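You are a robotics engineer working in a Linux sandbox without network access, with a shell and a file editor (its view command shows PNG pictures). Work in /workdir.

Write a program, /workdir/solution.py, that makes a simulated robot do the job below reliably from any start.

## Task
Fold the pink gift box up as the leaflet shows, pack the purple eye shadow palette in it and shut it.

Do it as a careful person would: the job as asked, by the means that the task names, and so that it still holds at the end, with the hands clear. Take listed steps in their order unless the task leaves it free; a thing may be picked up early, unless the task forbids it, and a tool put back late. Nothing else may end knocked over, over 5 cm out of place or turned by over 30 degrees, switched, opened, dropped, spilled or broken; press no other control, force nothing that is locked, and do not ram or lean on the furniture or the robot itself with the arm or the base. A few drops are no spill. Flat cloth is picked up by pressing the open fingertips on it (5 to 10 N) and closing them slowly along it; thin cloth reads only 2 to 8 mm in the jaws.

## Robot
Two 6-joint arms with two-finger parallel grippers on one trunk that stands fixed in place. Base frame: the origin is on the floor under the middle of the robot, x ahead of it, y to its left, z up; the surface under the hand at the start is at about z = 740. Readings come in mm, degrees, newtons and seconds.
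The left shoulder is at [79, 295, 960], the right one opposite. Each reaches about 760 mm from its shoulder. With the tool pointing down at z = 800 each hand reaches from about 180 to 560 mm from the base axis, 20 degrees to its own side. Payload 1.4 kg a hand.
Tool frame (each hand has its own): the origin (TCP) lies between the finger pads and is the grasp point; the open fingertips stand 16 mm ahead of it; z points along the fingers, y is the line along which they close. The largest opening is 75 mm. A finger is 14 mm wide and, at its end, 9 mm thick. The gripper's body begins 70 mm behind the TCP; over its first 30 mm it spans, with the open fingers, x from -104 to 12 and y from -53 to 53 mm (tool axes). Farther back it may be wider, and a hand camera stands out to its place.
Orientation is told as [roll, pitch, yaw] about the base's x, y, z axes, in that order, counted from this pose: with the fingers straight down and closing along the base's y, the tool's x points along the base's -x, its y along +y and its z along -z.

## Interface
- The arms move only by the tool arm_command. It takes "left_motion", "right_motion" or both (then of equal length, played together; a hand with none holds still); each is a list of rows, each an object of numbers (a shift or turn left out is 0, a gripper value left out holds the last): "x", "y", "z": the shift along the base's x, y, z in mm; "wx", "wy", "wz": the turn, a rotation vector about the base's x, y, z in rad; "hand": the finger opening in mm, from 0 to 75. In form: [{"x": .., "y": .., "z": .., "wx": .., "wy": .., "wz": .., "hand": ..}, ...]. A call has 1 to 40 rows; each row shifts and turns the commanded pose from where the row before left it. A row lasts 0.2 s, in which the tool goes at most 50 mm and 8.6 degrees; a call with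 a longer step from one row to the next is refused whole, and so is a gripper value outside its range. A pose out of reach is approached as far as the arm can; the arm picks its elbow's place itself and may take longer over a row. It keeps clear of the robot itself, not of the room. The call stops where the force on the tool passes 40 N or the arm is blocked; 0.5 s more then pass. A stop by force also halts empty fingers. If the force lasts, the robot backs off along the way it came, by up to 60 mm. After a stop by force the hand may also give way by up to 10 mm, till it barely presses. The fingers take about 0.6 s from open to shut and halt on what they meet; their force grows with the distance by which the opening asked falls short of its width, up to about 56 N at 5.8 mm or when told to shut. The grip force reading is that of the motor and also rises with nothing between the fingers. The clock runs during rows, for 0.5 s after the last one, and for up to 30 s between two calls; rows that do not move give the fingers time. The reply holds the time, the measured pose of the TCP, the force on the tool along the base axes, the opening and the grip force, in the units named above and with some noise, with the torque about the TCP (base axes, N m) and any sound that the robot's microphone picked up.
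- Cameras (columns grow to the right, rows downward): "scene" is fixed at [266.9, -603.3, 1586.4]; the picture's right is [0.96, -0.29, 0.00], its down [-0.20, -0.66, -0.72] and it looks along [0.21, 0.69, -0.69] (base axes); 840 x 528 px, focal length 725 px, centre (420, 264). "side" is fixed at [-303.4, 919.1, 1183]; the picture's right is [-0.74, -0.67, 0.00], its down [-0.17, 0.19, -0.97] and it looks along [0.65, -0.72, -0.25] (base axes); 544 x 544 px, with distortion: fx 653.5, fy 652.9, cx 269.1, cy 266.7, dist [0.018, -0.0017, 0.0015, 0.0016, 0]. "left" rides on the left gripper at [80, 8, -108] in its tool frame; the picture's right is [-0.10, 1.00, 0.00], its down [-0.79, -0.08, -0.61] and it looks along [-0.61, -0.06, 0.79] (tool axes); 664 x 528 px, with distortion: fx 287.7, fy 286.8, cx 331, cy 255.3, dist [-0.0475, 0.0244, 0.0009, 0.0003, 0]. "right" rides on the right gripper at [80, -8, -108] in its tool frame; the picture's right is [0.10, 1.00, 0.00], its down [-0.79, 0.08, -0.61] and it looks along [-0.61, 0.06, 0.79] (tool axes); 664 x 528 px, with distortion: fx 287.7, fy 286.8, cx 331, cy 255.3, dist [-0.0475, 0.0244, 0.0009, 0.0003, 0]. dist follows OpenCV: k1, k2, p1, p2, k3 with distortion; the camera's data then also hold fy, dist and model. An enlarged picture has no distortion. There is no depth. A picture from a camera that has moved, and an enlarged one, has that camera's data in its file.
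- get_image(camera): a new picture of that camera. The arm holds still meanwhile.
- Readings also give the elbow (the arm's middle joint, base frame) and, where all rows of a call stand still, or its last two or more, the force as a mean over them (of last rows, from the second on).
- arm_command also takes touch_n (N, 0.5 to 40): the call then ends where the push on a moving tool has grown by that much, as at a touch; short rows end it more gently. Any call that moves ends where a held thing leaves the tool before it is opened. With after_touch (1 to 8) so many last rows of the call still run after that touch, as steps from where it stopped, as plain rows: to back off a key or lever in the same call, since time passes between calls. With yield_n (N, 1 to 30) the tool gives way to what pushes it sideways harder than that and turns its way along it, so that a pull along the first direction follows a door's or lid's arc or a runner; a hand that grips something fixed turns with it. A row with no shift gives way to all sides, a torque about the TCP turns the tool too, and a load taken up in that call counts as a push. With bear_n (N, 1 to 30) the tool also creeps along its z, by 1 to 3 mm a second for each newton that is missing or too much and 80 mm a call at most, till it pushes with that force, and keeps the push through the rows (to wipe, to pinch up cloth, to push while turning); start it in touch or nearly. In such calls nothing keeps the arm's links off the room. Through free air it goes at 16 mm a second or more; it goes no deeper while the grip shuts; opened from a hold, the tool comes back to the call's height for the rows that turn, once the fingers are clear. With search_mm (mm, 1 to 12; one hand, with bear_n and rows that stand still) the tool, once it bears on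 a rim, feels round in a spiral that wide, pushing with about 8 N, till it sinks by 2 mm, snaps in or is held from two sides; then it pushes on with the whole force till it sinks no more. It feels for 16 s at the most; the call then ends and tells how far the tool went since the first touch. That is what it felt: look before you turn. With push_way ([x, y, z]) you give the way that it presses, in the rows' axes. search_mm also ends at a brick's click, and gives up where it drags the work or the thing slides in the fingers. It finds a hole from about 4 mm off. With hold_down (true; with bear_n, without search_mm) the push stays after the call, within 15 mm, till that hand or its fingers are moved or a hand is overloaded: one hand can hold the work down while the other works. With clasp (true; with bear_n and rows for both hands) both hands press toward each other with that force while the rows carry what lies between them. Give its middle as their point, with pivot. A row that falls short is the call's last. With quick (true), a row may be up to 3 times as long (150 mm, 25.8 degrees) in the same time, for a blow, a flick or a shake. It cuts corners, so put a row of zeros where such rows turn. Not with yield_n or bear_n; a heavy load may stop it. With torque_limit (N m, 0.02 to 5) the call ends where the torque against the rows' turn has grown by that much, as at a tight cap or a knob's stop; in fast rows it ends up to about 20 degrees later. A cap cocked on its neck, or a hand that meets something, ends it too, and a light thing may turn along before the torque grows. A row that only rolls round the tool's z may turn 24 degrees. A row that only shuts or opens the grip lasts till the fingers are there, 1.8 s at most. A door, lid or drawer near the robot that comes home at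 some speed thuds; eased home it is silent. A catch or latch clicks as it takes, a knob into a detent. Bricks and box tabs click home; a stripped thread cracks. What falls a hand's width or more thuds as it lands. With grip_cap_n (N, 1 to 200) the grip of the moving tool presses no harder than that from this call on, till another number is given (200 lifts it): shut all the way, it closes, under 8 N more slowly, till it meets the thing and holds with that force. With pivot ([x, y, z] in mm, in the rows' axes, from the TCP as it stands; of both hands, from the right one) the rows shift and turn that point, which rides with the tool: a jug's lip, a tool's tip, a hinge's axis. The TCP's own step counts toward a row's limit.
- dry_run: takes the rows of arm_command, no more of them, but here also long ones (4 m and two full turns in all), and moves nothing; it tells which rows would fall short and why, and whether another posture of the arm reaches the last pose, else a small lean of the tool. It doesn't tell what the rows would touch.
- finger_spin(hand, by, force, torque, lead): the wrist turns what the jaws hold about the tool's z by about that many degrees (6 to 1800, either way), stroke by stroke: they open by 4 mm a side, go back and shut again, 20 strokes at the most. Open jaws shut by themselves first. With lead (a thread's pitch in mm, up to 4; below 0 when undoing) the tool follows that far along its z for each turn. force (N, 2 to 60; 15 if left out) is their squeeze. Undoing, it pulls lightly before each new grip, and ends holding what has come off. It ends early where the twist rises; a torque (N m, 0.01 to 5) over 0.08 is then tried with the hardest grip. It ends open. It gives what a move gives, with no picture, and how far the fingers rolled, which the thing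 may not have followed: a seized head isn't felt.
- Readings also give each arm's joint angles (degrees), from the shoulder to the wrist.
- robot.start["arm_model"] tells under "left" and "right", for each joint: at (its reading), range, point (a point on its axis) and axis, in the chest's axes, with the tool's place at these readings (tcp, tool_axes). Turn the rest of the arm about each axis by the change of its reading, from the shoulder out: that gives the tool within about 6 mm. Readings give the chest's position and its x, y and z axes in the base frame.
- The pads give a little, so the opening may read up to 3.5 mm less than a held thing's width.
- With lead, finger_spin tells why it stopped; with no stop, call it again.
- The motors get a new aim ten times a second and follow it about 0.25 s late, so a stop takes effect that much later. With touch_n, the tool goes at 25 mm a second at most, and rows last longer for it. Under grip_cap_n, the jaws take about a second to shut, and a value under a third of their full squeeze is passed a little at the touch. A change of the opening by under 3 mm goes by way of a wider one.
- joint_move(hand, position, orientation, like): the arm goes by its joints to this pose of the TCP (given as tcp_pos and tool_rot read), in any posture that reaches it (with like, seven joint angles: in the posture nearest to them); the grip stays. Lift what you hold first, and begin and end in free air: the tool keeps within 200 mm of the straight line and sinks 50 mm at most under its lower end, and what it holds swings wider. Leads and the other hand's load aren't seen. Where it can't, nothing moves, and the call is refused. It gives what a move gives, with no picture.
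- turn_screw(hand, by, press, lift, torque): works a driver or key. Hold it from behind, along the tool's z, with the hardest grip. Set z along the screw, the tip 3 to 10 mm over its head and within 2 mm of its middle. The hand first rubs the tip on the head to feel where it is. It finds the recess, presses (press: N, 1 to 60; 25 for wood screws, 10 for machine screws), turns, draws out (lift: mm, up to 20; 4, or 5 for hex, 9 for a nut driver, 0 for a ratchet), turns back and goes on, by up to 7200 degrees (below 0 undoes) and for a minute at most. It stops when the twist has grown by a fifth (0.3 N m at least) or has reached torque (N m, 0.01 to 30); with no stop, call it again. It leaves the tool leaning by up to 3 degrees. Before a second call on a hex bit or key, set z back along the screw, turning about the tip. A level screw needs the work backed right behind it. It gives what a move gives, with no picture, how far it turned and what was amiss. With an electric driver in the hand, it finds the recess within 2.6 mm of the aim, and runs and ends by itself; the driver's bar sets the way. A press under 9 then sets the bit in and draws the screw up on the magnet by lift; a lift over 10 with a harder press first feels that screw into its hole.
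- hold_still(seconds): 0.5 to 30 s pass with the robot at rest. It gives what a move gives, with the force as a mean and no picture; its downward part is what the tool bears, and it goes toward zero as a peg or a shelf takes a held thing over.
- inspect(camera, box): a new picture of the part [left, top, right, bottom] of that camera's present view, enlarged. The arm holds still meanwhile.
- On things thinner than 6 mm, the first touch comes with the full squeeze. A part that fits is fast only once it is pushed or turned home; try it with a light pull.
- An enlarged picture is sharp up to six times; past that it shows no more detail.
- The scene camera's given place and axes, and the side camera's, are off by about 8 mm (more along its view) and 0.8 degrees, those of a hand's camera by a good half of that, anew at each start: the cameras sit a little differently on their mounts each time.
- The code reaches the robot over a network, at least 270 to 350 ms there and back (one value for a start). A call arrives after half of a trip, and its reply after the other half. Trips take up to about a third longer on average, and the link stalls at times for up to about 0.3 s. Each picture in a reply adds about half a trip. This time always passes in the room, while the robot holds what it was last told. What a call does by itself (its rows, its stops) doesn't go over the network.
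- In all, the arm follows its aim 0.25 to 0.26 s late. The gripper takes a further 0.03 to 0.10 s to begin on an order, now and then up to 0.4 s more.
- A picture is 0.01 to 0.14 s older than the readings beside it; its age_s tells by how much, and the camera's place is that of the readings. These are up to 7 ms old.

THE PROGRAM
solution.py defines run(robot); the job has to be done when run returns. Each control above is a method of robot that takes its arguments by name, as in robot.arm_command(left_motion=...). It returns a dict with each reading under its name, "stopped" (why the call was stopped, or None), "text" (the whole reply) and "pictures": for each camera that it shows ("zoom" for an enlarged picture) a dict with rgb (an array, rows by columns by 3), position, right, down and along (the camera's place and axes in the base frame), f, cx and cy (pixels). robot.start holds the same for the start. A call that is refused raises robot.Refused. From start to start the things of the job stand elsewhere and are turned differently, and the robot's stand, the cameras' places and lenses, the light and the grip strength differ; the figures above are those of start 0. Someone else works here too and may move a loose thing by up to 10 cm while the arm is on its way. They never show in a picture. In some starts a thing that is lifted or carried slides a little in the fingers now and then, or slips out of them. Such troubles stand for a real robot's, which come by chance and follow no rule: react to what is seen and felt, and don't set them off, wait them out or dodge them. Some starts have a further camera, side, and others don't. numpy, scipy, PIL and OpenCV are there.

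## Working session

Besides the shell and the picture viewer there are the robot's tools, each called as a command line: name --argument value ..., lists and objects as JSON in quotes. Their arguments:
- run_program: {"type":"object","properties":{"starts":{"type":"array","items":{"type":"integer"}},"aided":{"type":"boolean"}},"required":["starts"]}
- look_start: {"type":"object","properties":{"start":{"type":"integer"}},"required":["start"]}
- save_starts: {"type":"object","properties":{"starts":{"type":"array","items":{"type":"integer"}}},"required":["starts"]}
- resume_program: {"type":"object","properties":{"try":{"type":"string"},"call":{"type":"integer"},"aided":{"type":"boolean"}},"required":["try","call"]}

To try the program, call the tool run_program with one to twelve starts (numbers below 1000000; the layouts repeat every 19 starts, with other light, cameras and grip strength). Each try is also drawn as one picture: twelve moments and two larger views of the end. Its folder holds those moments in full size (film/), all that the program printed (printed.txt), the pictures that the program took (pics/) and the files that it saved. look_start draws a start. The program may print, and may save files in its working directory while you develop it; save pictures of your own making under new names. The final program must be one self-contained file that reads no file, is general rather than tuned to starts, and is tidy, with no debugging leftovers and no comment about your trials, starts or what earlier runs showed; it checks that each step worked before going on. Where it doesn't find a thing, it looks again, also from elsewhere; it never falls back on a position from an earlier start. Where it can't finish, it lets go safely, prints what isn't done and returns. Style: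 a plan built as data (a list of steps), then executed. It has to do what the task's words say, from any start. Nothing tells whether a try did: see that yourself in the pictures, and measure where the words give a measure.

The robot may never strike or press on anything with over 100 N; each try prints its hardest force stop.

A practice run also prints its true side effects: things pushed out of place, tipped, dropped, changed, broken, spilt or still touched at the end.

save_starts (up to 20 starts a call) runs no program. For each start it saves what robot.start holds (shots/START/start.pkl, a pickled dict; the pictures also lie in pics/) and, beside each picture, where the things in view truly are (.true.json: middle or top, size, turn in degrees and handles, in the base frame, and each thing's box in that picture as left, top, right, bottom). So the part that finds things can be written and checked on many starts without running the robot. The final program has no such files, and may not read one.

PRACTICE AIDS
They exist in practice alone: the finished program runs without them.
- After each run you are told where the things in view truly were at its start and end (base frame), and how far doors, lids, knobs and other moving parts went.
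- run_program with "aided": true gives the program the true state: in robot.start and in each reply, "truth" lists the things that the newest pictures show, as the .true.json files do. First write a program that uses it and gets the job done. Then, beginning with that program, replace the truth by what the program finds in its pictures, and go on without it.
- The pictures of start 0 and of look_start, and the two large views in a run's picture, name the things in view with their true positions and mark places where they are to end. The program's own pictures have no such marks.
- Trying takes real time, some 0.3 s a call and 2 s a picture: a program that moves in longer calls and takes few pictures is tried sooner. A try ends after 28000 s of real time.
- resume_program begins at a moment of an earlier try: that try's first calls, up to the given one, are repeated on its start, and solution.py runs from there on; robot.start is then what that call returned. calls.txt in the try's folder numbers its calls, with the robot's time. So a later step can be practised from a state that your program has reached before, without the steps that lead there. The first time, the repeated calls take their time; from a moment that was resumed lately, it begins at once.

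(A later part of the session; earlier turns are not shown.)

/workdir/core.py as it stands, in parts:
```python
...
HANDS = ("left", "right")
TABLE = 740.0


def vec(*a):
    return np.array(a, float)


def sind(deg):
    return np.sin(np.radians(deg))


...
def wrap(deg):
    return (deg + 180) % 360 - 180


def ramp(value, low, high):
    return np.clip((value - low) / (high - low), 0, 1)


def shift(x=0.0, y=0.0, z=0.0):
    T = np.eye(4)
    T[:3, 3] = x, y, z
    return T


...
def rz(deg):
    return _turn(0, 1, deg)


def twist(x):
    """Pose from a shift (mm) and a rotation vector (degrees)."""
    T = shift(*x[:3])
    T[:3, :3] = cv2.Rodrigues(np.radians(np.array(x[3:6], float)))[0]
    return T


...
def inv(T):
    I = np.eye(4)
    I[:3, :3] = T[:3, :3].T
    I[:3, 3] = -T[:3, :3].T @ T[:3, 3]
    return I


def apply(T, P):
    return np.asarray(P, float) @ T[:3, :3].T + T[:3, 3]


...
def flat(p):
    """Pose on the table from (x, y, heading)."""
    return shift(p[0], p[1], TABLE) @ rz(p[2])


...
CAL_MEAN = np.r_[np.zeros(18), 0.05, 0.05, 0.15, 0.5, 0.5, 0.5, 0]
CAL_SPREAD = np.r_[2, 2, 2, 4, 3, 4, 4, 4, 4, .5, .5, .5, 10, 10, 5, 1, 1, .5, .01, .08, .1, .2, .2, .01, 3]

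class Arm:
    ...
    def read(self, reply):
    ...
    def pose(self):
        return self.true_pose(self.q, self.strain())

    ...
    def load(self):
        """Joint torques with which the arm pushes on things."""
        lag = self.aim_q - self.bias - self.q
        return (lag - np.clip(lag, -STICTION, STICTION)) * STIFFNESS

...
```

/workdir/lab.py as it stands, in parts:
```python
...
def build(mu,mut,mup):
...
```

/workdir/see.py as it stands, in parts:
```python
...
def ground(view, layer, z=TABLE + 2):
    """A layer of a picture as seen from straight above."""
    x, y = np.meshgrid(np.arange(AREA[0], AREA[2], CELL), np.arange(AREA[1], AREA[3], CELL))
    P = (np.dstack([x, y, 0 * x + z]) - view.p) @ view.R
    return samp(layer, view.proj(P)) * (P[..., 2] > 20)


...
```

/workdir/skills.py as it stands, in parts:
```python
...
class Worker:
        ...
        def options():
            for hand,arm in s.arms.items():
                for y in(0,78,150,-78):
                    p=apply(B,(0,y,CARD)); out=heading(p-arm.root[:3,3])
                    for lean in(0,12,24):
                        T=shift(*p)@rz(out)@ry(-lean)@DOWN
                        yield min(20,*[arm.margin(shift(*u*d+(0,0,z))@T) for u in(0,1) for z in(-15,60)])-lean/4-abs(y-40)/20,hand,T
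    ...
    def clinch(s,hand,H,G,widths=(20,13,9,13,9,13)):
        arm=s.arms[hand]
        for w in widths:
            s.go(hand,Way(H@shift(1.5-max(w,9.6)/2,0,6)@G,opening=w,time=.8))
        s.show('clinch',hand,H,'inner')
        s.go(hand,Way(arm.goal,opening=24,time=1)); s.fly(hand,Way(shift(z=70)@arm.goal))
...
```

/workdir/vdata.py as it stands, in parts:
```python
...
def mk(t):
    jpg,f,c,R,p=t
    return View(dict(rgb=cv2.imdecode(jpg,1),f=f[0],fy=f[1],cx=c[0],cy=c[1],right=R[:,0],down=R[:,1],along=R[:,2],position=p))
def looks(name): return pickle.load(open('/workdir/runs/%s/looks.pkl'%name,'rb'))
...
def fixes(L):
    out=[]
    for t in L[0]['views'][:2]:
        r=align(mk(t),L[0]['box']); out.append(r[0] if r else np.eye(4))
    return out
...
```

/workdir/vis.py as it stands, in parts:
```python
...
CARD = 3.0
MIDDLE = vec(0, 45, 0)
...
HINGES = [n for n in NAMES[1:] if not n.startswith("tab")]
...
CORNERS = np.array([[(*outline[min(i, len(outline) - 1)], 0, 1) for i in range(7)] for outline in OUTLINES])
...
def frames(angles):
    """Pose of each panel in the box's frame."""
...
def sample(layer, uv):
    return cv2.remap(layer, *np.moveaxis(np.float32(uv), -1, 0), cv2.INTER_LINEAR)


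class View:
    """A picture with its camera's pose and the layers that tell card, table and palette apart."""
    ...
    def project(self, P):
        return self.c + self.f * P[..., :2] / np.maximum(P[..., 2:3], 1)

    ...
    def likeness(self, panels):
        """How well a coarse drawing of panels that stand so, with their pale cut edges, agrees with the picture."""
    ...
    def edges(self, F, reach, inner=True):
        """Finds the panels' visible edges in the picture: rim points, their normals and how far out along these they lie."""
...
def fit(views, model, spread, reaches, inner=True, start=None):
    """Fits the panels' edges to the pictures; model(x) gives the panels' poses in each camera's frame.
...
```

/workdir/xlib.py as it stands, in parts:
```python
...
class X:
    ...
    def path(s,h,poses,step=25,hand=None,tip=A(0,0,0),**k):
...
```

```bash
cd /workdir; for s in 19 20 26 27 34; do echo == $s; sed -n '/step shut the lid/,$p' runs/046_start$s/say.txt | cut -c1-190; done; for s in 19 20 22 24 25 26 27 34; do grep ' step ' runs/046_start$s/say.txt | cut -d' ' -f3- | uniq -c | awk '$1>1{printf "%s:%s%s ",$1,$4,$5}'; echo; done; grep -h -E 'NOTE|TROUBLE' runs/046*/say.txt | sed 's/[0-9]\+/N/g' | cut -c1-130 | sort | uniq -c
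```

```text
== 19
513 step shut the lid
520 lower e=26.0 [-1.  3.] [-1. -1.] [-2. -9.] [ -0. -14.] 90.6 63.8 62.3
526 tuck e=26.3 [-0.  3.] [-6. -5.] [-7. -7.] [ 7. -2.] 90.6 63.8 137.0
527 sink e=14.9 [-1.  0.] [-3.  2.] [ -7. -11.] [ 7. -1.] 90.5 74.0 128.4
528 in e=8.5 [1. 2.] [ 0. -0.] [-1. -9.] [-0.  0.] 90.6 81.5 96.4
529 home e=-1.2 [-1.  1.] [ 0. -0.] [  1. -16.] [-0.  0.] 88.3 93.7 86.1
   530 held [-31.  -4.  43.] tilt 2 F [  1.   0. -16.] w 49.6 g 0 back=87.3 lid=95.7 flap=83.8
   532 free [-33.  -1.  87.] tilt 1 F [-0.  0.  2.] w 49.5 g 0 back=87.3 lid=95.7 flap=83.8
   LOOK 538 t=1466 [384.  32.   0.] back=87 lid=96 flap=84
== 20
564 step shut the lid
571 lower e=26.0 [1. 3.] [-1. -0.] [-2. -8.] [  1. -15.] 90.6 63.7 57.3
577 tuck e=26.1 [1. 2.] [-7. -6.] [-7. -6.] [ 8. -3.] 90.2 64.0 137.3
578 sink e=13.7 [-2.  1.] [-5.  2.] [-7. -9.] [7. 0.] 86.6 79.6 125.5
579 in e=7.9 [1. 1.] [-0. -0.] [-1. -9.] [-1.  1.] 87.3 85.1 92.2
580 home e=-1.7 [0. 1.] [-0. -0.] [  1. -17.] [-1.  1.] 87.2 94.9 84.6
   581 held [-32.  -3.  43.] tilt 2 F [  1.   0. -17.] w 50.1 g 0 back=87.2 lid=95.6 flap=83.9
   583 free [-35.   0.  91.] tilt 1 F [-0. -0. -1.] w 50.1 g 0 back=87.3 lid=95.5 flap=84.1
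   LOOK 589 t=1575 [373.  33.  -1.] back=87 lid=96 flap=84
== 26
506 step shut the lid
513 lower e=25.6 [-1.  3.] [-1. -0.] [-2. -7.] [ -1. -14.] 90.6 64.0 62.3
519 tuck e=26.0 [-1.  3.] [-9. -0.] [-6. -5.] [ 5. -0.] 90.5 63.6 138.3
520 sink e=14.6 [-1.  0.] [-5.  5.] [-7. -9.] [5. 2.] 90.6 73.5 130.3
521 in e=10.9 [11. -0.] [-0.  2.] [ -0. -10.] [-2.  4.] 86.0 83.4 91.9
522 home e=0.7 [11.  0.] [-0.  2.] [  2. -16.] [-2.  4.] 87.0 93.0 86.5
   523 held [-43.  -1.  44.] tilt 0 F [  2.  -1. -16.] w 49.6 g 0 back=87.0 lid=93.7 flap=85.8
   525 free [-39.  -2.  90.] tilt 0 F [ 0. -0. -1.] w 50.1 g 0 back=87.1 lid=93.6 flap=85.9
   LOOK 531 t=1448 [376.  20.  -5.] back=87 lid=94 flap=86
== 27
515 step shut the lid
522 lower e=27.0 [-0.  3.] [-2. -1.] [-2. -9.] [  1. -15.] 90.6 62.5 56.0
528 tuck e=27.1 [0. 2.] [-11.  -4.] [-7. -6.] [ 7. -3.] 90.5 62.4 139.7
529 sink e=15.6 [1. 1.] [-7.  5.] [-7. -9.] [ 7. -0.] 90.6 73.4 131.8
530 in e=11.8 [12.  0.] [3. 8.] [ -0. -10.] [-1.  4.] 85.9 82.6 92.0
531 home e=1.7 [12.  1.] [2. 8.] [  2. -15.] [-1.  4.] 87.0 93.8 85.7
   532 held [-42.   0.  43.] tilt -1 F [  2.  -1. -15.] w 49.6 g 0 back=87.1 lid=94.7 flap=84.8
   534 free [-36.   1.  89.] tilt -0 F [ 0. -0.  0.] w 49.4 g 0 back=87.2 lid=94.5 flap=85.0
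   LOOK 540 t=1472 [380.  27.  -5.] back=87 lid=94 flap=85
== 34
478 step shut the lid
485 lower e=26.5 [-1.  3.] [-1.  0.] [ -3. -11.] [  1. -16.] 90.6 63.3 58.1
491 tuck e=26.2 [-1.  3.] [-6. -6.] [-8. -8.] [ 8. -4.] 89.2 65.0 136.8
492 sink e=13.9 [-4.  2.] [-3.  3.] [ -8. -10.] [ 7. -1.] 86.0 80.3 125.4
493 in e=8.8 [-0.  1.] [1. 1.] [ -1. -11.] [-0.  1.] 90.2 81.4 96.2
   NOTE 494 ['left hand out of reach, approached as far as the arm can: row 7 (row 7: the arm would meet the other arm; shor']
494 TROUBLE a move was stopped
   LOOK 504 t=1373 [369.  43.   1.] back=87 lid=94 flap=85
2:blankto 6:firstside 3:rightside 3:leftwing 3:rightwing 3:flap 
2:blankto 3:firstside 3:leftside 3:innerwall 2:innerwall 3:tabsinto 3:leftwing 3:rightwing 3:flap 
3:firstside 3:leftside 2:innerwall 3:leftwing 4:rightwing 3:flap 
2:paletteaside 3:firstside 3:leftside 3:innerwall 3:leftwing 3:rightwing 3:flap 
6:firstside 3:leftside 2:innerwall 5:tabsinto 
3:firstside 3:rightside 2:innerwall 2:tabsinto 3:leftwing 3:rightwing 3:flap 
2:blankto 3:firstside 3:rightside 2:innerwall 3:leftwing 3:rightwing 3:flap 
3:firstside 3:leftside 2:innerwall 3:leftwing 3:rightwing 3:flap 
      1    NOTE N ["left hand out of reach, approached as far as the arm can: row N (row N: the arm would meet the robot's body;"]
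      7    NOTE N ['heard: click, click']
      1    NOTE N ['left hand out of reach, approached as far as the arm can: row N (row N: the arm would meet the other arm; shor']
      5    NOTE N ['stopped in row N (left hand): the arm was blocked (hand on something outside); the commanded pose is now the ']
      2    NOTE N ['stopped in row N (left hand): the arm was blocked; the commanded pose is now the measured one']
      7    NOTE N ['stopped in row N (left hand): the force on the tool passed its limit at N N (the readings are from after the ']
      2    NOTE N ['stopped in row N (left hand): the force on the tool passed its limit at N N (the readings are from after the']
      4 N TROUBLE a move was stopped
      1 N TROUBLE the fingers missed the palette
```

```bash
cd /workdir; for s in 19 20 22 24 25 26 27 34; do echo == $s; awk '/ step /{name=$5" "$6} /down/{d=$3} /shut \[/{w=$(NF-3)} /roll \[|over \[/{r=$NF; k=$2} /NOTE/{n=n"!"} /LOOK/{ if(r!="" && name !~ /inner|top|front/) printf "%s>%s%s ", k=="over"?"C"r:r, (name ~ /first/ ? $(NF-1) $NF : $NF), n; r=""; n=""}' runs/046_start$s/say.txt | sed 's/side[LR]=/ /g; s/wing[LR]=//g; s/flap=//g; s/s[LR]=//g'; echo; done; ls pics
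```

```text
== 19
36.0> 12 0 64.8> 35 0 C42.8> 26 0 135.7> 69 0 C137.5> 81 0 36.6> 14 92.8> 50 C134.5> 79 10.3>10 109.3>60 C159.4>95 5.2>5 110.6>59! C156.5>93 37.1>13 103.0>51 C117.4>69 
== 20
11.5> 0 12 131.3> 0 68 C137.6> 0 81 36.1> 13 103.3> 54 C136.2> 81 39.0>14 130.1>73 C161.3>96 35.6>12 57.3>55! C159.0>95 38.3>14 105.1>52 C107.8>63 
== 22
36.6> 0 14 117.7> 1 64! C135.3> 1 80 37.5> 13 116.1> 62 C136.3> 80 37.9>14 149.8>81 C159.8>94 1.5>2! 38.3>14 65.9>59! C154.0>91 37.7>14 101.0>51 C116.0>68 
== 24
7.8> 0 8 102.8> 0 54 C135.9> 0 80 35.2> 13 131.0> 67 C136.9> 82 35.3>12! 118.5>66! C155.1>92 7.6>8 83.6>67! C162.0>96 36.4>14 104.3>52 C103.9>60 
== 25
36.6> 0 13 63.0> 0 36 C121.4> 0 71 C137.1> 0 81 36.5> 13 91.7> 50 C136.0> 81 
== 26
36.2> 12 0 102.4> 54 0 C136.8> 81 0 35.2> 12 91.0> 47 C136.1> 80 36.1>13! 104.8>56! C149.5>89 38.1>14 78.4>67! C161.8>96 36.9>13 103.3>51 C116.4>68 
== 27
35.8> 12 0 104.1> 56 1 C138.3> 81 1 35.7> 12 92.4> 60 C136.2> 80 38.3>14 119.2>68 C156.5>93 36.3>13 53.1>53! C158.6>94 34.6>12 102.6>50 C108.3>63 
== 34
36.5> 0 13 136.2> 0 69 C137.2> 0 81 35.8> 13 98.2> 52 C134.6> 80 37.6>14 102.7>55! C155.2>92 37.5>14 60.1>54! C152.9>91 36.8>13 102.5>50 C109.3>64 
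```

```bash
cd /workdir; export OMP_NUM_THREADS=1 OPENBLAS_NUM_THREADS=1
cat > track.py <<'E'
from vis import *

CELL, AREA = 4, (0, -400, 900, 600)
LEAST_ANGLE, MOST_ANGLE = -6, 103
PALETTE = vec(48, 27, 18)
PALETTE_CORNERS = PALETTE * [(x, y, z) for x in (-1, 1) for y in (-1, 1) for z in (0, 1)]


def from_above(view, layer, z=TABLE + 2):
    """A layer of a picture as it lies on a level plane."""
    x, y = np.meshgrid(np.arange(AREA[0], AREA[2], CELL), np.arange(AREA[1], AREA[3], CELL))
    P = apply(inv(view.pose), np.dstack([x, y, 0 * x + z]))
    return np.float32(sample(np.float32(layer), view.project(P)) * (P[..., 2] > 20))


def match(plan, outlines, size):
    """How well a shape, with nothing like it around it, fits at each cell of a plan."""
    shape = np.zeros((2 * size + 1, 2 * size + 1), np.uint8)
    for outline in np.int32((outlines / CELL + size) * 16):
        cv2.fillConvexPoly(shape, outline, 1, shift=4)
    ring = cv2.dilate(shape, np.ones((7, 7))) - shape
    return cv2.matchTemplate(np.pad(plan, size), np.float32((shape - 0.7 * ring) / shape.sum()), cv2.TM_CCORR)


def summit(scores):
    _, best, _, cell = cv2.minMaxLoc(scores)
    return best, vec(*cell) * CELL + AREA[:2]


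def climb(merit, place, sizes, centre=(0, 0, 0)):
    """Shifts a place, and turns it about a centre, in ever finer steps while its merit grows."""
    best = merit(place)
    for size in sizes:
        for _ in range(12):
            sway = np.radians(0.5) * apply(rz(place[2] - 90), centre)
            steps = size * np.array([(1, 0, 0), (0, 1, 0), (sway[0], sway[1], 0.5)])
            score, moved = max(((merit(p), p) for p in np.r_[place + steps, place - steps]), key=first)
            if score <= best:
                break
            best, place = score, moved
    return best, place


def search_table(views, angles, count=1):
    """The likeliest places on the table of the box folded so, each with a score up to 1."""
    plans, found = [from_above(view, view.pink) for view in views], []
    corners = (CORNERS @ frames(angles).transpose(0, 2, 1))[..., :3] - MIDDLE
    for yaw in range(0, 360, 5):
        P, scores = apply(rz(yaw), corners), 0
        for view, plan in zip(views, plans):
            eye = view.pose[:3, 3] - (*CENTRE, TABLE)
            scores = scores + match(plan, eye[:2] + (P[..., :2] - eye[:2]) * eye[2] / (eye[2] - P[..., 2:]), 70)
        score, middle = summit(scores / len(views))
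        found.append((score, vec(*middle - apply(rz(yaw), MIDDLE)[:2], wrap(yaw))))
    peaks = [f for i, f in enumerate(found) if f[0] >= max(found[i - 1][0], found[(i + 1) % len(found)][0])]
    return sorted(peaks, key=first, reverse=True)[:count]


def slide(views, place, angles):
    """Moves the box over the table while its drawing gets more like the pictures."""
    F = frames(angles)
    return climb(lambda p: sum(view.likeness(flat(p) @ F) for view in views), place, (12, 5, 2), MIDDLE)


def curled(curl):
    """How the two creases of the top strip share the inner wall's turn."""
    top = np.interp(curl, (0, 20, 62, 125, 180), (0, 5, 53, 57, 88))
    return {"top": top, "inner": curl - top}


def swing(views, place, angles, expected, moved):
    """Tries the creases at other angles; those that were not worked on need strong evidence to change."""
    B, angles = flat(place), dict(angles)

    def merit(option):
        F = B @ frames({**angles, **option})
        doubt = sum(min(abs(a - expected[n]), 12) * (0.1 if n in moved else 15) for n, a in option.items())
        return sum(view.likeness(F) for view in views) - doubt

    def choose(options):
        kept = [{name: source[name] for name in options[0]} for source in (angles, expected)]
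        angles.update(max(kept + options, key=merit))

    if "front" in moved:
        choose([{"front": a, **curled(curl)} for a in range(0, 97, 6) for curl in range(0, 181, 12)])
    if "lid" in moved:
        choose([{"back": a, "lid": b} for a in range(0, 97, 6) for b in range(0, 97, 8)])
    for name in sorted(HINGES, key=lambda n: n not in moved):
        if name == "inner":
            choose([curled(curl) for curl in range(0, 185, 3)])
        elif name != "top":
            choose([{name: a} for a in range(LEAST_ANGLE, MOST_ANGLE, 3 if name in moved else 6)])
    return angles


def refine(views, place, angles, moved):
    """Fits the place, and the angles of the creases that have been bent, to the pictures' edges."""
    eyes = [inv(view.pose) for view in views]
    loose = [name for name in HINGES if name != "top" and (name in moved or angles[name])]

    def state(x):
        return place + x[:3], {**angles, **{name: angles[name] + change for name, change in zip(loose, x[3:])}}

    def model(x):
        shifted, turned = state(x)
        F, nods = flat(shifted) @ frames(turned), x[3 + len(loose):].reshape(-1, 2)
        return [twist(np.r_[0, 0, 0, nod, 0]) @ eye @ F for eye, nod in zip(eyes, nods)]

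    spread = np.r_[4, 4, 2, [3 if name in moved else 1.5 for name in loose], [0.05] * 2 * len(views)]
    return state(fit(views, model, spread, (7, 4, 3))[0])


def silhouette(view, outlines):
    """The pixels that convex pieces cover, given by their corners in the base frame."""
    drawn = np.zeros(view.pink.shape, np.uint8)
    for corners in np.clip(view.project(apply(inv(view.pose), outlines)), -9999, 9999):
        cv2.fillConvexPoly(drawn, cv2.convexHull(np.int32(corners * 16)), 1, shift=4)
    return drawn


def agreement(views, place, angles):
    """The share of the box's drawing and of the pink around it in which the two agree."""
    F, both, either = flat(place) @ frames(angles), 0, 1
    for view in views:
        drawn = silhouette(view, ((CORNERS + (0, 0, CARD / 2, 0)) @ F.transpose(0, 2, 1))[..., :3])
        near = cv2.dilate(drawn, np.ones((int(view.f[0] / 10),) * 2))
        both += ((view.pink > 0.5) & (drawn > 0)).sum()
        either += np.where(drawn, np.abs(view.pink) > 0.5, (view.pink > 0.5) & (near > 0)).sum()
    return both / either


def track(views, place, expected, moved):
    """How well the box can be fitted to the pictures from a guess, with its place and angles."""
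    angles = expected
    for _ in range(3):
        place = slide(views, place, angles)[1]
        before, angles = angles, swing(views, place, angles, expected, moved)
        if max(abs(angles[name] - before[name]) for name in HINGES) < 10:
            break
    place, angles = refine(views, place, angles, moved)
    return agreement(views, place, angles), place, angles


def align(view, place, spread, reaches):
    """The correction of a camera's pose that a picture of the flat blank asks for, with its covariance."""
    F = inv(view.pose) @ flat(place) @ frames({})
    x, covariance, miss = fit([view], lambda x: [inv(twist(x)) @ F], np.repeat(spread, 3), reaches, inner=False)
    good = len(miss) > 50 and np.mean(np.minimum(miss ** 2, 4)) < 0.5
    return (twist(x), covariance) if good else (None, None)


class TableView:
    """What a wide picture shows of the palette and of the bare table, by colours measured against the table's."""

    def __init__(self, view):
        self.view = view
        plans = [from_above(view, layer) for layer in (view.magenta, view.warmth, view.light, view.peak)]
        x, y = (CENTRE - (0, 150) - AREA[:2]).astype(int) // CELL
        magenta, warmth, light, peak = (plan[y - 40:y + 40, x - 15:x + 45] for plan in plans)
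        table = (magenta < 0.1) & (warmth > 0.05) & (peak > 70)
        self.sees_table = table.sum() > 50
        usual = [np.median(layer[table]) if self.sees_table else 0 for layer in (magenta, warmth, light)]
        magenta, warmth, light = view.magenta - usual[0], view.warmth - usual[1], view.light - usual[2]
        self.purple = ramp(magenta, 0.15, 0.3) * ramp(warmth, 0.12, 0.04) * ramp(warmth, -0.34, -0.26)
        self.purple *= ramp(light, -0.25, -0.45) * ramp(view.peak, 15, 30)
        self.bare = (np.abs(magenta) < 0.1) & (np.abs(warmth) < 0.11) & (np.abs(light) < 0.6)
        self.coloured = (magenta > 0.1) & (view.peak > 50)

    def covered(self, place, floor=0):
        return silhouette(self.view, [apply(flat(place) @ shift(z=floor), PALETTE_CORNERS)])

    def find_palette(self):
        plan, found = from_above(self.view, self.purple, TABLE + PALETTE[2]), []
        for yaw in range(0, 180, 10):
            score, middle = summit(match(plan, apply(rz(yaw), [PALETTE_CORNERS[[0, 2, 6, 4]]])[..., :2], 20))
            found.append((score, vec(*middle, yaw)))
        mask = cv2.GaussianBlur(self.purple, (0, 0), 1) - 0.4

        def merit(place):
            return mask[self.covered(place) > 0].sum()

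        place = climb(merit, max(found, key=first)[1], (6, 3, 1))[1]
        inside = self.covered(place)
        around = cv2.dilate(inside, np.ones((int(np.sqrt(inside.sum()) / 2) + 3,) * 2)) > inside
        fits = self.sees_table and inside.sum() > 200 and self.purple[inside > 0].mean() - self.purple[around].mean() > 0.45
        return place if fits else None

    def palette_share(self, place):
        """How much of a palette that lay in the box at this place shows purple."""
        inside = self.covered(place, CARD) > 0
        return self.purple[inside].sum() / max(1, inside.sum())

    def room(self, palette):
        """Plans of the distance to anything but bare table, and to anything beyond the workplace that may be tall."""
        bare = self.bare | (cv2.dilate(self.covered(palette), np.ones((15, 15))) > 0) | (self.view.pink > 0)
        free, low = (cv2.medianBlur(np.uint8(from_above(self.view, mask) > 0.5), 5) for mask in (bare, bare | self.coloured))
        low[:, :int(CENTRE[0] + 100 - AREA[0]) // CELL] = 1
        return [CELL * cv2.distanceTransform(plan, cv2.DIST_L2, 5) for plan in (free, low)]
E
python - <<'E'
s=open('/workdir/core.py').read()
s=s.replace('''def sind(deg):''','''def first(items):
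    return items[0]


def sind(deg):''',1)
s=s.replace("TABLE = 740.0\n","TABLE = 740.0\nCENTRE = np.array([350.0, 145.0])\n")
s=s.replace("np.r_[2, 2, 2, 4, 3, 4, 4, 4, 4, .5","np.r_[2, 2, 2, 4, 3, 4, 4, 4, 7, .5")
open('/workdir/core.py','w').write(s)
s=open('/workdir/vdata.py').read()
s=s.replace("r=align(mk(t),L[0]['box']); out.append(r[0] if r else np.eye(4))","r=align(mk(t),L[0]['box'],(1.,.3),(15,8,4,3))[0]; out.append(np.eye(4) if r is None else r)")
open('/workdir/vdata.py','w').write(s)
E
cat > /tmp/p3.py <<'E'
import sys,json; sys.path.insert(0,'/workdir')
from vdata import *
ims=[]
for st in (19,20,22,24,25,26,27,34):
    L=looks('046_start%d'%st); out=[]
    for l in [l for l in L if len(l['views'])>2]:
        o=''
        for k in(2,3):
            t=TableView(mk(l['views'][k])); p=t.find_palette()
            o+=' -' if p is None else ' %s'%np.r_[(p-l['palette'])[:2],wrap(2*(p-l['palette'])[2])/2].round().astype(int)
            if k==2 and l['angles']['back']>30: o+=' in=%.2f'%t.palette_share(l['box'])
            if k==2 and l is L[0]:
                a,b=t.room(l['palette']); im=np.dstack([from_above(t.view,t.view.rgb[...,c]) for c in(2,1,0)]); im[a>10]=im[a>10]*.6+(0,100,0); im[b<=0]*=(1,.5,.5); ims.append(np.uint8(im[:180].transpose(1,0,2)[::-1,::-1]))
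        out.append(o)
    print(st,' |'.join(out))
cv2.imwrite('/tmp/m.png',cv2.resize(np.vstack([np.hstack(ims[:4]),np.hstack(ims[4:])]),None,fx=2.4,fy=2.4))
E
time python /tmp/p3.py
```

```text
19  [1 3 0] [-1 -6 -2] | [-2 -2  0] [ 3 -4  3] | [0 2 0] [ 3 -4  3] | - in=0.55 [  2 -11  -1] | - in=0.02 -
20  [-2  3  5] [-7 -4  0] | [1 5 1] [-6 -5  1] | [1 5 0] [-6 -5  1] | [-17  24  19] in=0.53 - | - in=0.03 -
22  [0 5 3] - | [0 5 3] - | - in=0.52 [  3  37 -24] | - in=0.02 -
24  [1 3 1] [  4 -19  -4] | [1 3 0] [  5 -19  -4] | [1 2 0] [  3 -16  -1] | [1 3 0] [  3 -16  -1] | [36 24  5] in=0.53 - | - in=0.03 -
25  [141 375  -3] [133 387  -4] | [2 5 2] [-6  7 -1] | [2 6 1] [-6  7 -1]
26  [0 5 0] [ 11 -11   0] | [-2 -1 -1] - | [-3 -1 -2] - | [-7 20 21] in=0.51 [-31  -7  80] | - in=0.08 -
27  [-1  4  5] - | [-2  1 -2] - | [-2  1 -2] - | [-25  30   0] in=0.56 [ 9 37 -6] | - in=0.04 -
34  [2 6 0] - | [ 2  4 -2] [-10 -10   1] | [2 4 1] [ -9 -10   1] | - in=0.54 [ 4 -4  3] | - in=0.04 -
real	0m14.952s
user	0m13.807s
sys	0m0.787s
```

View /tmp/m.png

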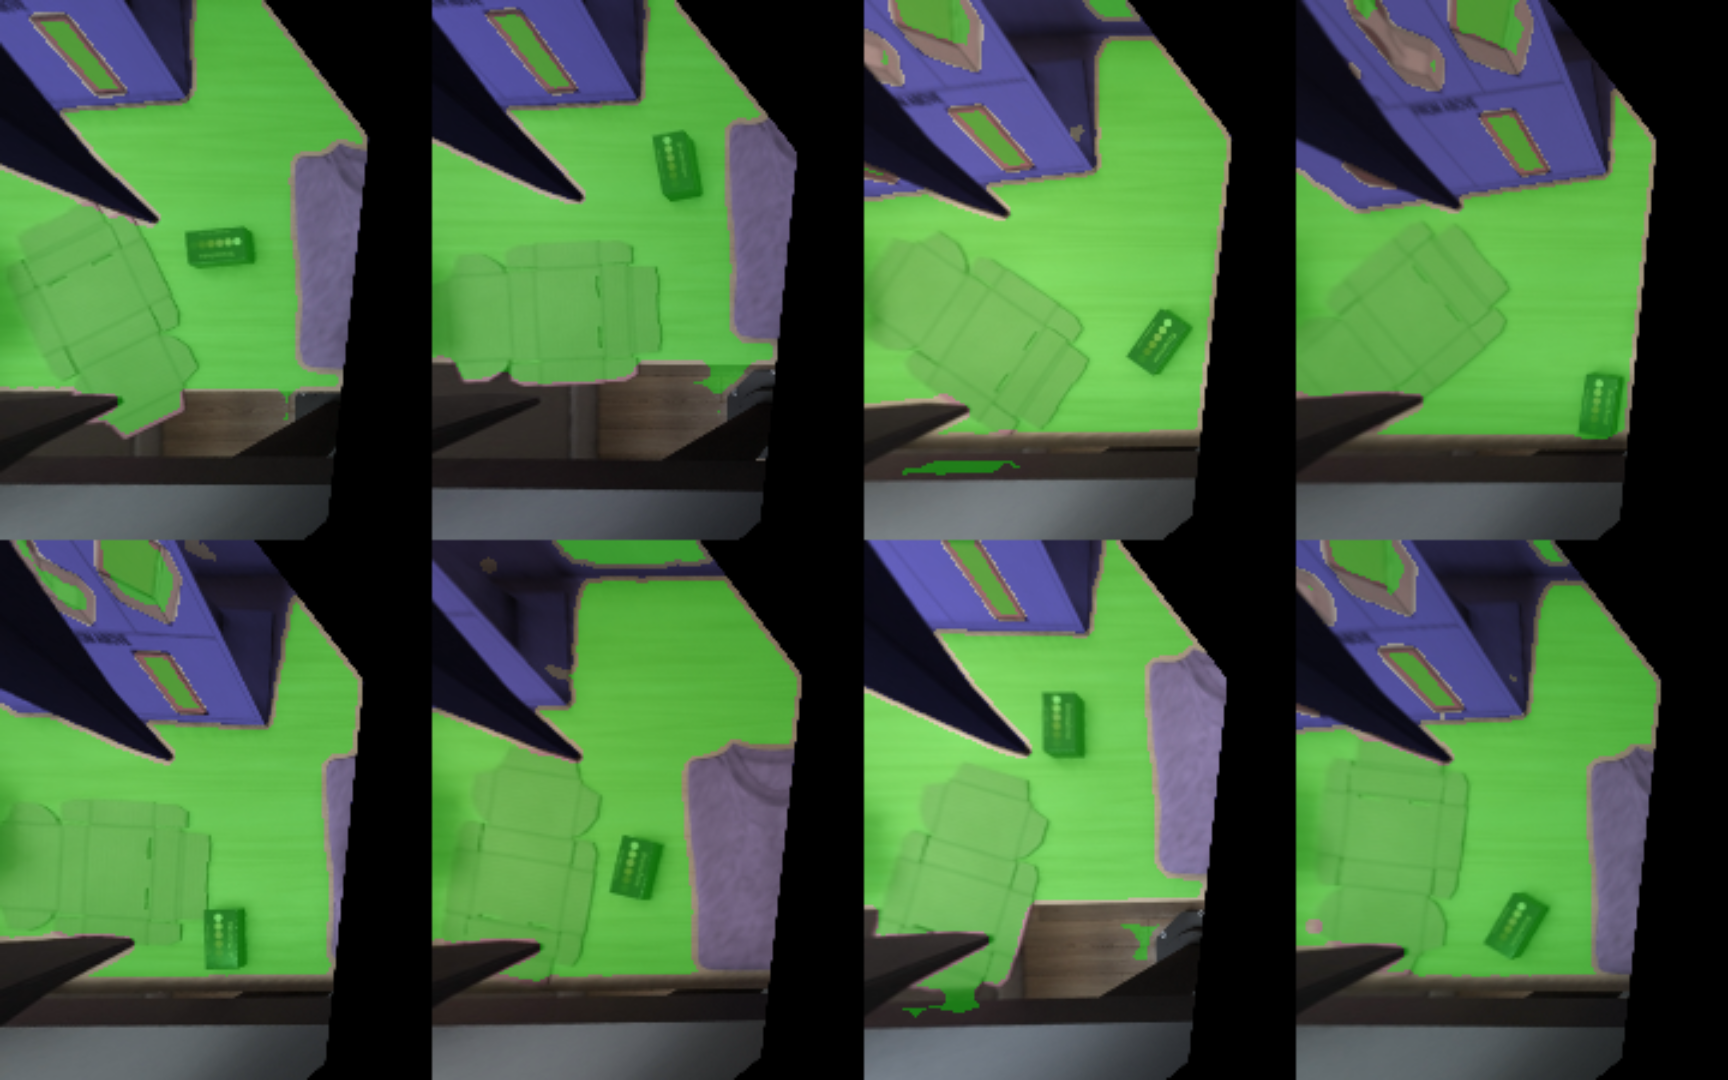

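```bash
cd /workdir; export OMP_NUM_THREADS=1 OPENBLAS_NUM_THREADS=1; sed -i 's/        self.purple = ramp(magenta, 0.15, 0.3)/        self.rel = magenta, warmth, light\n        self.purple = ramp(magenta, 0.15, 0.3)/' track.py; cat > /tmp/p4.py <<'E'
import sys,json; sys.path.insert(0,'/workdir')
from vdata import *
np.set_printoptions(precision=2)
for st in (19,20,22,24,25,26,27,34):
    L=looks('046_start%d'%st); l=L[0]
    for k in (2,3):
        t=TableView(mk(l['views'][k])); m=cv2.erode(t.covered(l['palette']),np.ones((5,5)))>0
        b=(silhouette(t.view,(CORNERS@(flat(l['box'])@frames({})).transpose(0,2,1))[...,:3])>0)&(t.purple>.5)
        print(st,k,*[np.percentile(a[m],(20,50,80)) for a in t.rel],'| blank',b.sum(),*([np.percentile(a[b],(20,50,80)) for a in t.rel] if b.any() else []))
E
python /tmp/p4.py
```

```text
19 2 [0.34 0.63 0.85] [-0.17 -0.1   0.  ] [-1.   -0.93 -0.65] | blank 269 [0.29 0.34 0.39] [-0.01  0.01  0.03] [-0.97 -0.54 -0.39]
19 3 [0.39 0.7  1.09] [-0.17 -0.1  -0.02] [-1.09 -0.99 -0.66] | blank 226 [0.31 0.4  0.46] [-0.01  0.01  0.02] [-0.51 -0.41 -0.37]
20 2 [0.34 0.6  0.78] [-0.17 -0.1  -0.01] [-1.08 -0.96 -0.73] | blank 417 [0.3  0.38 0.46] [0.   0.02 0.03] [-0.47 -0.43 -0.39]
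20 3 [0.34 0.6  0.79] [-0.13 -0.07  0.01] [-0.95 -0.81 -0.44] | blank 733 [0.33 0.43 0.45] [-0.03  0.04  0.05] [-0.63 -0.47 -0.42]
22 2 [0.34 0.65 0.83] [-0.21 -0.14 -0.02] [-1.03 -0.96 -0.66] | blank 197 [0.29 0.36 0.44] [-0.01  0.02  0.04] [-0.5  -0.44 -0.38]
22 3 [0.06 0.23 0.33] [-0.28 -0.17  0.02] [-0.83 -0.43 -0.18] | blank 658 [0.32 0.44 0.46] [0.03 0.05 0.06] [-0.52 -0.44 -0.38]
24 2 [0.27 0.44 0.58] [-0.24 -0.19 -0.06] [-1.11 -0.78 -0.58] | blank 173 [0.27 0.34 0.37] [-0.05 -0.03 -0.02] [-1.15 -0.8  -0.46]
24 3 [-0.    0.43  0.95] [-0.18 -0.06  0.01] [-1.17 -0.85 -0.15] | blank 416 [0.31 0.39 0.47] [-0.07 -0.01  0.03] [-1.51 -0.76 -0.43]
25 2 [0.22 0.35 0.55] [-0.23 -0.16 -0.01] [-1.1  -0.75 -0.46] | blank 610 [0.33 0.43 0.46] [0.   0.02 0.03] [-0.66 -0.55 -0.42]
25 3 [0.04 0.07 0.63] [-0.29 -0.23 -0.09] [-0.96 -0.16 -0.1 ] | blank 3508 [0.44 0.46 0.47] [0.01 0.03 0.04] [-0.66 -0.57 -0.42]
26 2 [0.37 0.67 1.03] [-0.17 -0.11  0.02] [-1.1  -1.01 -0.68] | blank 358 [0.3  0.38 0.43] [-0.03 -0.    0.02] [-1.15 -0.64 -0.41]
26 3 [0.18 0.51 0.85] [-0.17 -0.07  0.  ] [-1.02 -0.9  -0.41] | blank 657 [0.3  0.4  0.47] [-0.02  0.02  0.04] [-0.69 -0.44 -0.39]
27 2 [0.3  0.52 0.68] [-0.14 -0.09  0.02] [-1.05 -0.82 -0.57] | blank 919 [0.34 0.4  0.45] [-0.04 -0.02 -0.  ] [-1.12 -0.64 -0.39]
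27 3 [0.09 0.11 0.16] [-0.22 -0.18 -0.14] [-2.07 -1.77 -1.35] | blank 351 [0.27 0.31 0.36] [-0.1  -0.07 -0.02] [-0.68 -0.59 -0.45]
34 2 [0.29 0.47 0.7 ] [-0.2  -0.13 -0.01] [-1.04 -0.85 -0.57] | blank 208 [0.29 0.35 0.4 ] [-0.04 -0.02 -0.01] [-1.19 -0.86 -0.49]
34 3 [0.01 0.08 0.35] [-0.21 -0.09 -0.02] [-1.38 -0.82 -0.06] | blank 40 [0.35 0.43 0.45] [0.04 0.04 0.05] [-0.43 -0.39 -0.37]
```

```bash
cd /workdir; export OMP_NUM_THREADS=1 OPENBLAS_NUM_THREADS=1; python - <<'E'
s=open('track.py').read()
s=s.replace("        self.rel = magenta, warmth, light\n","")
s=s.replace("""ramp(magenta, 0.15, 0.3) * ramp(warmth, 0.12, 0.04) * ramp(warmth, -0.34, -0.26)
        self.purple *= ramp(light, -0.25, -0.45) * ramp(view.peak, 15, 30)""","""ramp(magenta, 0.12, 0.25) * ramp(warmth, 0.1, 0.02) * ramp(warmth, -0.34, -0.27)
        self.purple *= ramp(light + 2 * warmth, -0.6, -0.8) * ramp(light, -0.25, -0.45) * ramp(view.peak, 15, 30)""")
s=s.replace("(0, 0), 1) - 0.4","(0, 0), 1) - 0.3").replace("self.purple[around].mean() > 0.45","self.purple[around].mean() > 0.4")
s=s.replace("        return place if fits else None","        self.q = self.purple[inside > 0].mean() - self.purple[around].mean()\n        return place if fits else None")
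open('track.py','w').write(s)
s=open('/tmp/p3.py').read()
s=s.replace("            if k==2 and l['angles']","            o+='%.1f'%t.q\n            if k==2 and l['angles']")
open('/tmp/p3.py','w').write(s)
E
python /tmp/p3.py; cat > /tmp/p5.py <<'E'
import sys,json; sys.path.insert(0,'/workdir')
from vdata import *
for n in range(19):
    S=pickle.load(open('shots/%d/start.pkl'%n,'rb')); T={t['name']:t for t in json.load(open('shots/%d/pics/000_scene.true.json'%n))} if 0 else None
    import glob
    T={}
    for f in glob.glob('shots/%d/pics/*.true.json'%n):
        j=json.load(open(f))
        for t in (j if isinstance(j,list) else j['things']): T.setdefault(t['name'],t)
    tp=T.get('purple eye shadow palette'); tb=T['pink gift box']; o=''
    for c in('scene','right'):
        v=View(S['pictures'][c]); t=TableView(v); p=t.find_palette()
        o+=' %s %.1f'%('-' if p is None else np.r_[p[:2]-tp['centre'][:2],wrap(2*(p[2]-tp['yaw']))/2].round(),t.q)
    v=View(S['pictures']['scene']); (q,b),(q2,_)=search_table([v],dict.fromkeys(HINGES,0),2)
    print(n,o,'| box %.2f %.2f'%(q,q2),np.r_[b[:2]-tb['centre'][:2],wrap(b[2]-tb['yaw'])].round())
E
time python /tmp/p5.py
```

```text
19  [1 3 0]0.6 [ 3 -3  0]0.6 | [1 1 0]0.7 [ 2 -3  2]0.7 | [0 2 0]0.7 [ 2 -3  2]0.6 | [ 1 23  7]0.5 in=0.43 [-2 -7 -3]0.6 | -0.1 in=0.00 -0.1
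20  [-2  3  5]0.7 [-8 -5  3]0.6 | [ 0  4 -6]0.7 [-7 -8  0]0.6 | [1 4 2]0.7 [-7 -8  0]0.6 | [ 0 30  3]0.4 in=0.42 -0.1 | -0.1 in=0.00 -0.1
22  [0 5 3]0.7 [-241  301  -55]0.5 | [0 5 3]0.7 [-240  309  -54]0.5 | [ 1 29 -2]0.4 in=0.37 -0.4 | -0.1 in=0.00 -0.3
24  [1 3 1]0.7 [  4 -19  -4]0.6 | [1 2 2]0.5 [  5 -25  -4]0.6 | [1 2 0]0.7 [  3 -18  -1]0.6 | [ 1  2 -1]0.7 [  3 -18  -1]0.6 | [ 3 25  8]0.4 in=0.40 -0.4 | -0.1 in=0.00 -0.1
25  [0 4 1]0.6 -0.4 | [1 2 3]0.7 [-6  8 -1]0.6 | [ 1  2 -1]0.7 [-6  8 -1]0.6
26  [0 5 0]0.7 [  8 -11   0]0.7 | [-2 -1  1]0.7 -0.2 | [-4 -4 -1]0.7 -0.2 | [ 2 30 -4]0.4 in=0.37 [ 10 -20   4]0.5 | -0.2 in=0.00 -0.1
27  [-461  150   87]0.5 -0.2 | [-404  198   26]0.5 -0.1 | [-403  202   30]0.5 -0.1 | [ 0 25  5]0.4 in=0.41 [26 36  0]0.5 | -0.2 in=0.00 -0.1
34  [3 1 4]0.6 -0.3 | [ 2  4 -2]0.7 [ -9 -11   0]0.7 | [ 2  4 -3]0.6 [ -9 -11   0]0.7 | [ 2 26  1]0.4 in=0.41 [-15 -10   1]0.6 | -0.1 in=0.00 -nan
0  [-3.  9. -2.] 0.6 [-26. -15.   1.] 0.6 | box 1.08 0.95 [-3.  6. -1.]
1  [ 5.  6. -1.] 0.7 [ 32. -21.  -4.] 0.7 | box 1.04 0.94 [ 0. 11. -3.]
2  [-12.  26.   0.] 0.7 [20. 19. -2.] 0.8 | box 0.95 0.87 [-14.  21.   0.]
3  [-9. -4. -0.] 0.7 [-6. 15. -1.] 0.7 | box 1.05 0.94 [-8. -2.  1.]
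4  [-4. 20. -6.] 0.6 [0. 5. 0.] 0.7 | box 0.97 0.89 [-2. 15.  1.]
5  [  5. -12.   4.] 0.7 [-13.   4.  -2.] 0.7 | box 1.09 0.96 [  5. -10.   0.]
6  [-1. -6.  0.] 0.7 [-4. -5. -2.] 0.7 | box 0.80 0.69 [-2. -8.  1.]
7  [-18.  12.   7.] 0.5 [  8. -11.   1.] 0.8 | box 0.95 0.81 [-14.   6.   1.]
8  [ 3.  6. -0.] 0.7 [-5. -8.  1.] 0.6 | box 1.05 0.94 [4. 7. 2.]
9  - 0.3 [-2. 21.  3.] 0.7 | box 0.92 0.83 [ 1. -8. -2.]
10  [-6. 15. -0.] 0.5 - 0.2 | box 1.07 0.95 [-10.  10.   0.]
11  [-20. -13.  -1.] 0.5 [51. 10. -9.] 0.7 | box 0.97 0.89 [-22. -22.  -3.]
12  [ 14. -13.  -0.] 0.8 [  5. -28.  -4.] 0.5 | box 1.07 0.95 [15. -8. -2.]
13  - 0.2 [  1. -44.  -2.] 0.5 | box 0.85 0.80 [ -4. -13.   2.]
14  - 0.3 [ -7. -13.  -7.] 0.7 | box 1.04 0.92 [-10.   7.  -2.]
15  - 0.3 [18.  8.  6.] 0.6 | box 1.02 0.89 [ 11. -21.  -2.]
16  - 0.3 [11.  6. -2.] 0.6 | box 1.01 0.91 [-11. -16.   1.]
17  [ -1. -23. -55.] 0.4 [  1. -12.   6.] 0.6 | box 1.03 0.92 [  1. -10.   0.]
18  [16. 16.  2.] 0.7 [-19.  -6.  -1.] 0.7 | box 1.04 0.92 [13. 18.  1.]/workdir/track.py:186: RuntimeWarning: Mean of empty slice.
  self.q = self.purple[inside > 0].mean() - self.purple[around].mean()
numpy/_core/_methods.py:144: RuntimeWarning: invalid value encountered in divide
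  ret = ret.dtype.type(ret / rcount)

real	0m15.907s
user	0m14.938s
sys	0m0.754s
```

```bash
cd /workdir; export OMP_NUM_THREADS=1 OPENBLAS_NUM_THREADS=1; python - <<'E'
s=open('track.py').read()
a=s.index("    def find_palette"); b=s.index("    def palette_share")
s=s[:a]+'''    def find_palette(self):
        """The place of a dark purple block with table or card around it, if there is one."""
        plan, found = from_above(self.view, self.purple - 0.5 * self.ground, TABLE + PALETTE[2]), []
        for yaw in range(0, 180, 10):
            score, middle = summit(match(plan, apply(rz(yaw), [PALETTE_CORNERS[[0, 2, 6, 4]]])[..., :2], 20))
            found.append((score, vec(*middle, yaw)))
        mask = cv2.GaussianBlur(self.purple, (0, 0), 1) - 0.3
        place = climb(lambda p: mask[self.covered(p) > 0].sum(), max(found, key=first)[1], (6, 3, 1))[1]
        inside = self.covered(place)
        if not self.sees_table or inside.sum() < 200:
            return None
        around = cv2.dilate(inside, np.ones((int(np.sqrt(inside.sum()) / 2) + 3,) * 2)) > inside
        self.q = self.purple[inside > 0].mean(), self.ground[around].mean()
        return place if self.purple[inside > 0].mean() > 0.5 and self.ground[around].mean() > 0.4 else None

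'''+s[b:]
s=s.replace("        self.bare = (np.abs(magenta) < 0.1) & (np.abs(warmth) < 0.11) & (np.abs(light) < 0.6)\n","""        bare = (np.abs(magenta) < 0.1) & (np.abs(warmth) < 0.11) & (np.abs(light) < 0.6)
        self.ground = bare | ((view.pink > 0) & (light > -0.5))
""")
s=s.replace("bare = self.bare | (cv2.dilate(self.covered(palette), np.ones((15, 15))) > 0) | (self.view.pink > 0)","bare = self.ground | (cv2.dilate(self.covered(palette), np.ones((15, 15))) > 0)")
open('track.py','w').write(s)
for f in('/tmp/p3.py','/tmp/p5.py'):
    s=open(f).read()
    s=s.replace("'%.1f'%t.q","'%.1f,%.1f'%getattr(t,'q',(0,0))").replace("' %s %.1f'%(","' %s %.1f,%.1f'%(").replace(",t.q)",",*getattr(t,'q',(0,0)))")
    open(f,'w').write(s)
E
python /tmp/p3.py;python /tmp/p5.py
```

```text
19  [ 2  2 -2]0.6,1.0 [ 3 -2  1]0.6,1.0 | [1 1 0]0.7,1.0 [ 2 -3  2]0.7,1.0 | [0 2 0]0.7,1.0 [ 2 -3  2]0.6,1.0 | -0.5,0.4 in=0.43 -0.7,0.4 | -0.0,0.6 in=0.00 -0.1,0.6
20  [-2  3  5]0.7,1.0 [-8 -5  3]0.6,1.0 | [ 0  4 -6]0.7,1.0 [-7 -8  0]0.6,0.8 | [1 4 2]0.7,1.0 [-7 -8  0]0.6,0.8 | -0.5,0.3 in=0.42 -0.1,0.5 | -0.1,0.3 in=0.00 -0.1,0.5
22  [1 5 0]0.7,0.9 -0.3,1.0 | [1 5 1]0.7,0.9 -0.3,1.0 | -0.4,0.4 in=0.37 -0.4,0.3 | -0.1,0.3 in=0.00 -0.5,0.3
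24  [1 3 1]0.7,0.6 [  4 -19  -4]0.6,0.7 | [2 2 1]0.5,0.8 [  7 -19  -4]0.6,0.7 | [1 2 0]0.7,1.0 [  3 -18  -1]0.6,0.9 | [ 1  2 -1]0.7,1.0 [  3 -18  -1]0.6,0.9 | -0.5,0.4 in=0.40 -0.4,0.3 | -0.1,0.2 in=0.00 -0.0,0.8
25  [0 4 1]0.6,0.9 -0.3,0.6 | [1 2 3]0.7,1.0 [-6  8 -1]0.7,0.8 | [ 1  2 -1]0.7,1.0 [-6  8 -1]0.7,0.8
26  [0 5 0]0.7,0.9 [  8 -11   0]0.7,0.9 | [-2 -1  1]0.7,0.8 -0.2,0.3 | [-4 -4 -1]0.7,0.8 -0.2,0.3 | -0.4,0.3 in=0.37 [ 12 -21  -7]0.5,0.5 | -0.2,0.1 in=0.00 -0.0,0.5
27  [-1  4 -4]0.6,0.9 -0.2,0.2 | [-2  1 -2]0.7,1.0 -0.1,0.1 | [-4 -3 -2]0.6,1.0 -0.1,0.2 | -0.5,0.4 in=0.41 -0.5,0.2 | -0.3,0.3 in=0.00 -0.1,0.0
34  [ 3  3 -1]0.6,0.9 -0.3,0.4 | [ 2  4 -2]0.7,0.9 [ -9 -11   0]0.7,0.9 | [ 2  4 -3]0.6,0.9 [ -9 -11   0]0.7,0.9 | -0.5,0.4 in=0.41 -0.7,0.3 | -0.1,0.4 in=0.00 -0.0,0.4
0  [-2.  8. -0.] 0.6,1.0 [-26. -15.   1.] 0.6,1.0 | box 1.08 0.95 [-3.  6. -1.]
1  [ 5.  6. -1.] 0.7,1.0 [ 32. -21.  -4.] 0.7,0.9 | box 1.04 0.94 [ 0. 11. -3.]
2  [-12.  26.   0.] 0.7,0.8 [20. 19. -2.] 0.8,0.7 | box 0.95 0.87 [-14.  21.   0.]
3  [-9. -4. -0.] 0.7,1.0 [-6. 15. -1.] 0.7,1.0 | box 1.05 0.94 [-8. -2.  1.]
4  [-4. 20. -6.] 0.6,0.8 [0. 5. 0.] 0.7,0.9 | box 0.97 0.89 [-2. 15.  1.]
5  [  5. -12.   4.] 0.7,0.8 [-13.   4.  -2.] 0.7,1.0 | box 1.09 0.96 [  5. -10.   0.]
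6  [-1. -6.  0.] 0.7,1.0 [-4. -5. -2.] 0.7,1.0 | box 0.80 0.69 [-2. -8.  1.]
7  - 0.5,0.4 [  8. -11.   1.] 0.9,0.8 | box 0.95 0.81 [-14.   6.   1.]
8  [ 3.  6. -0.] 0.7,1.0 [-5. -8.  1.] 0.6,1.0 | box 1.05 0.94 [4. 7. 2.]
9  - 0.3,0.4 [-2. 21.  3.] 0.7,0.9 | box 0.92 0.83 [ 1. -8. -2.]
10  [-6. 15. -0.] 0.5,0.9 - 0.3,0.1 | box 1.07 0.95 [-10.  10.   0.]
11  [-20. -13.  -1.] 0.5,0.6 [ 53.  14. -10.] 0.7,0.9 | box 0.97 0.89 [-22. -22.  -3.]
12  [ 14. -13.  -0.] 0.8,1.0 [  5. -28.  -4.] 0.5,0.7 | box 1.07 0.95 [15. -8. -2.]
13  - 0.2,0.4 [  0. -44.  -5.] 0.5,1.0 | box 0.85 0.80 [ -4. -13.   2.]
14  - 0.3,0.7 [ -7. -13.  -7.] 0.7,1.0 | box 1.04 0.92 [-10.   7.  -2.]
15  - 0.2,1.0 [18.  8.  4.] 0.6,1.0 | box 1.02 0.89 [ 11. -21.  -2.]
16  - 0.4,0.0 [11.  6. -2.] 0.6,0.9 | box 1.01 0.91 [-11. -16.   1.]
17  - 0.5,0.7 [ -1. -13.   8.] 0.7,1.0 | box 1.03 0.92 [  1. -10.   0.]
18  [16. 16.  2.] 0.7,1.0 [-19.  -6.  -1.] 0.7,1.0 | box 1.04 0.92 [13. 18.  1.]
```

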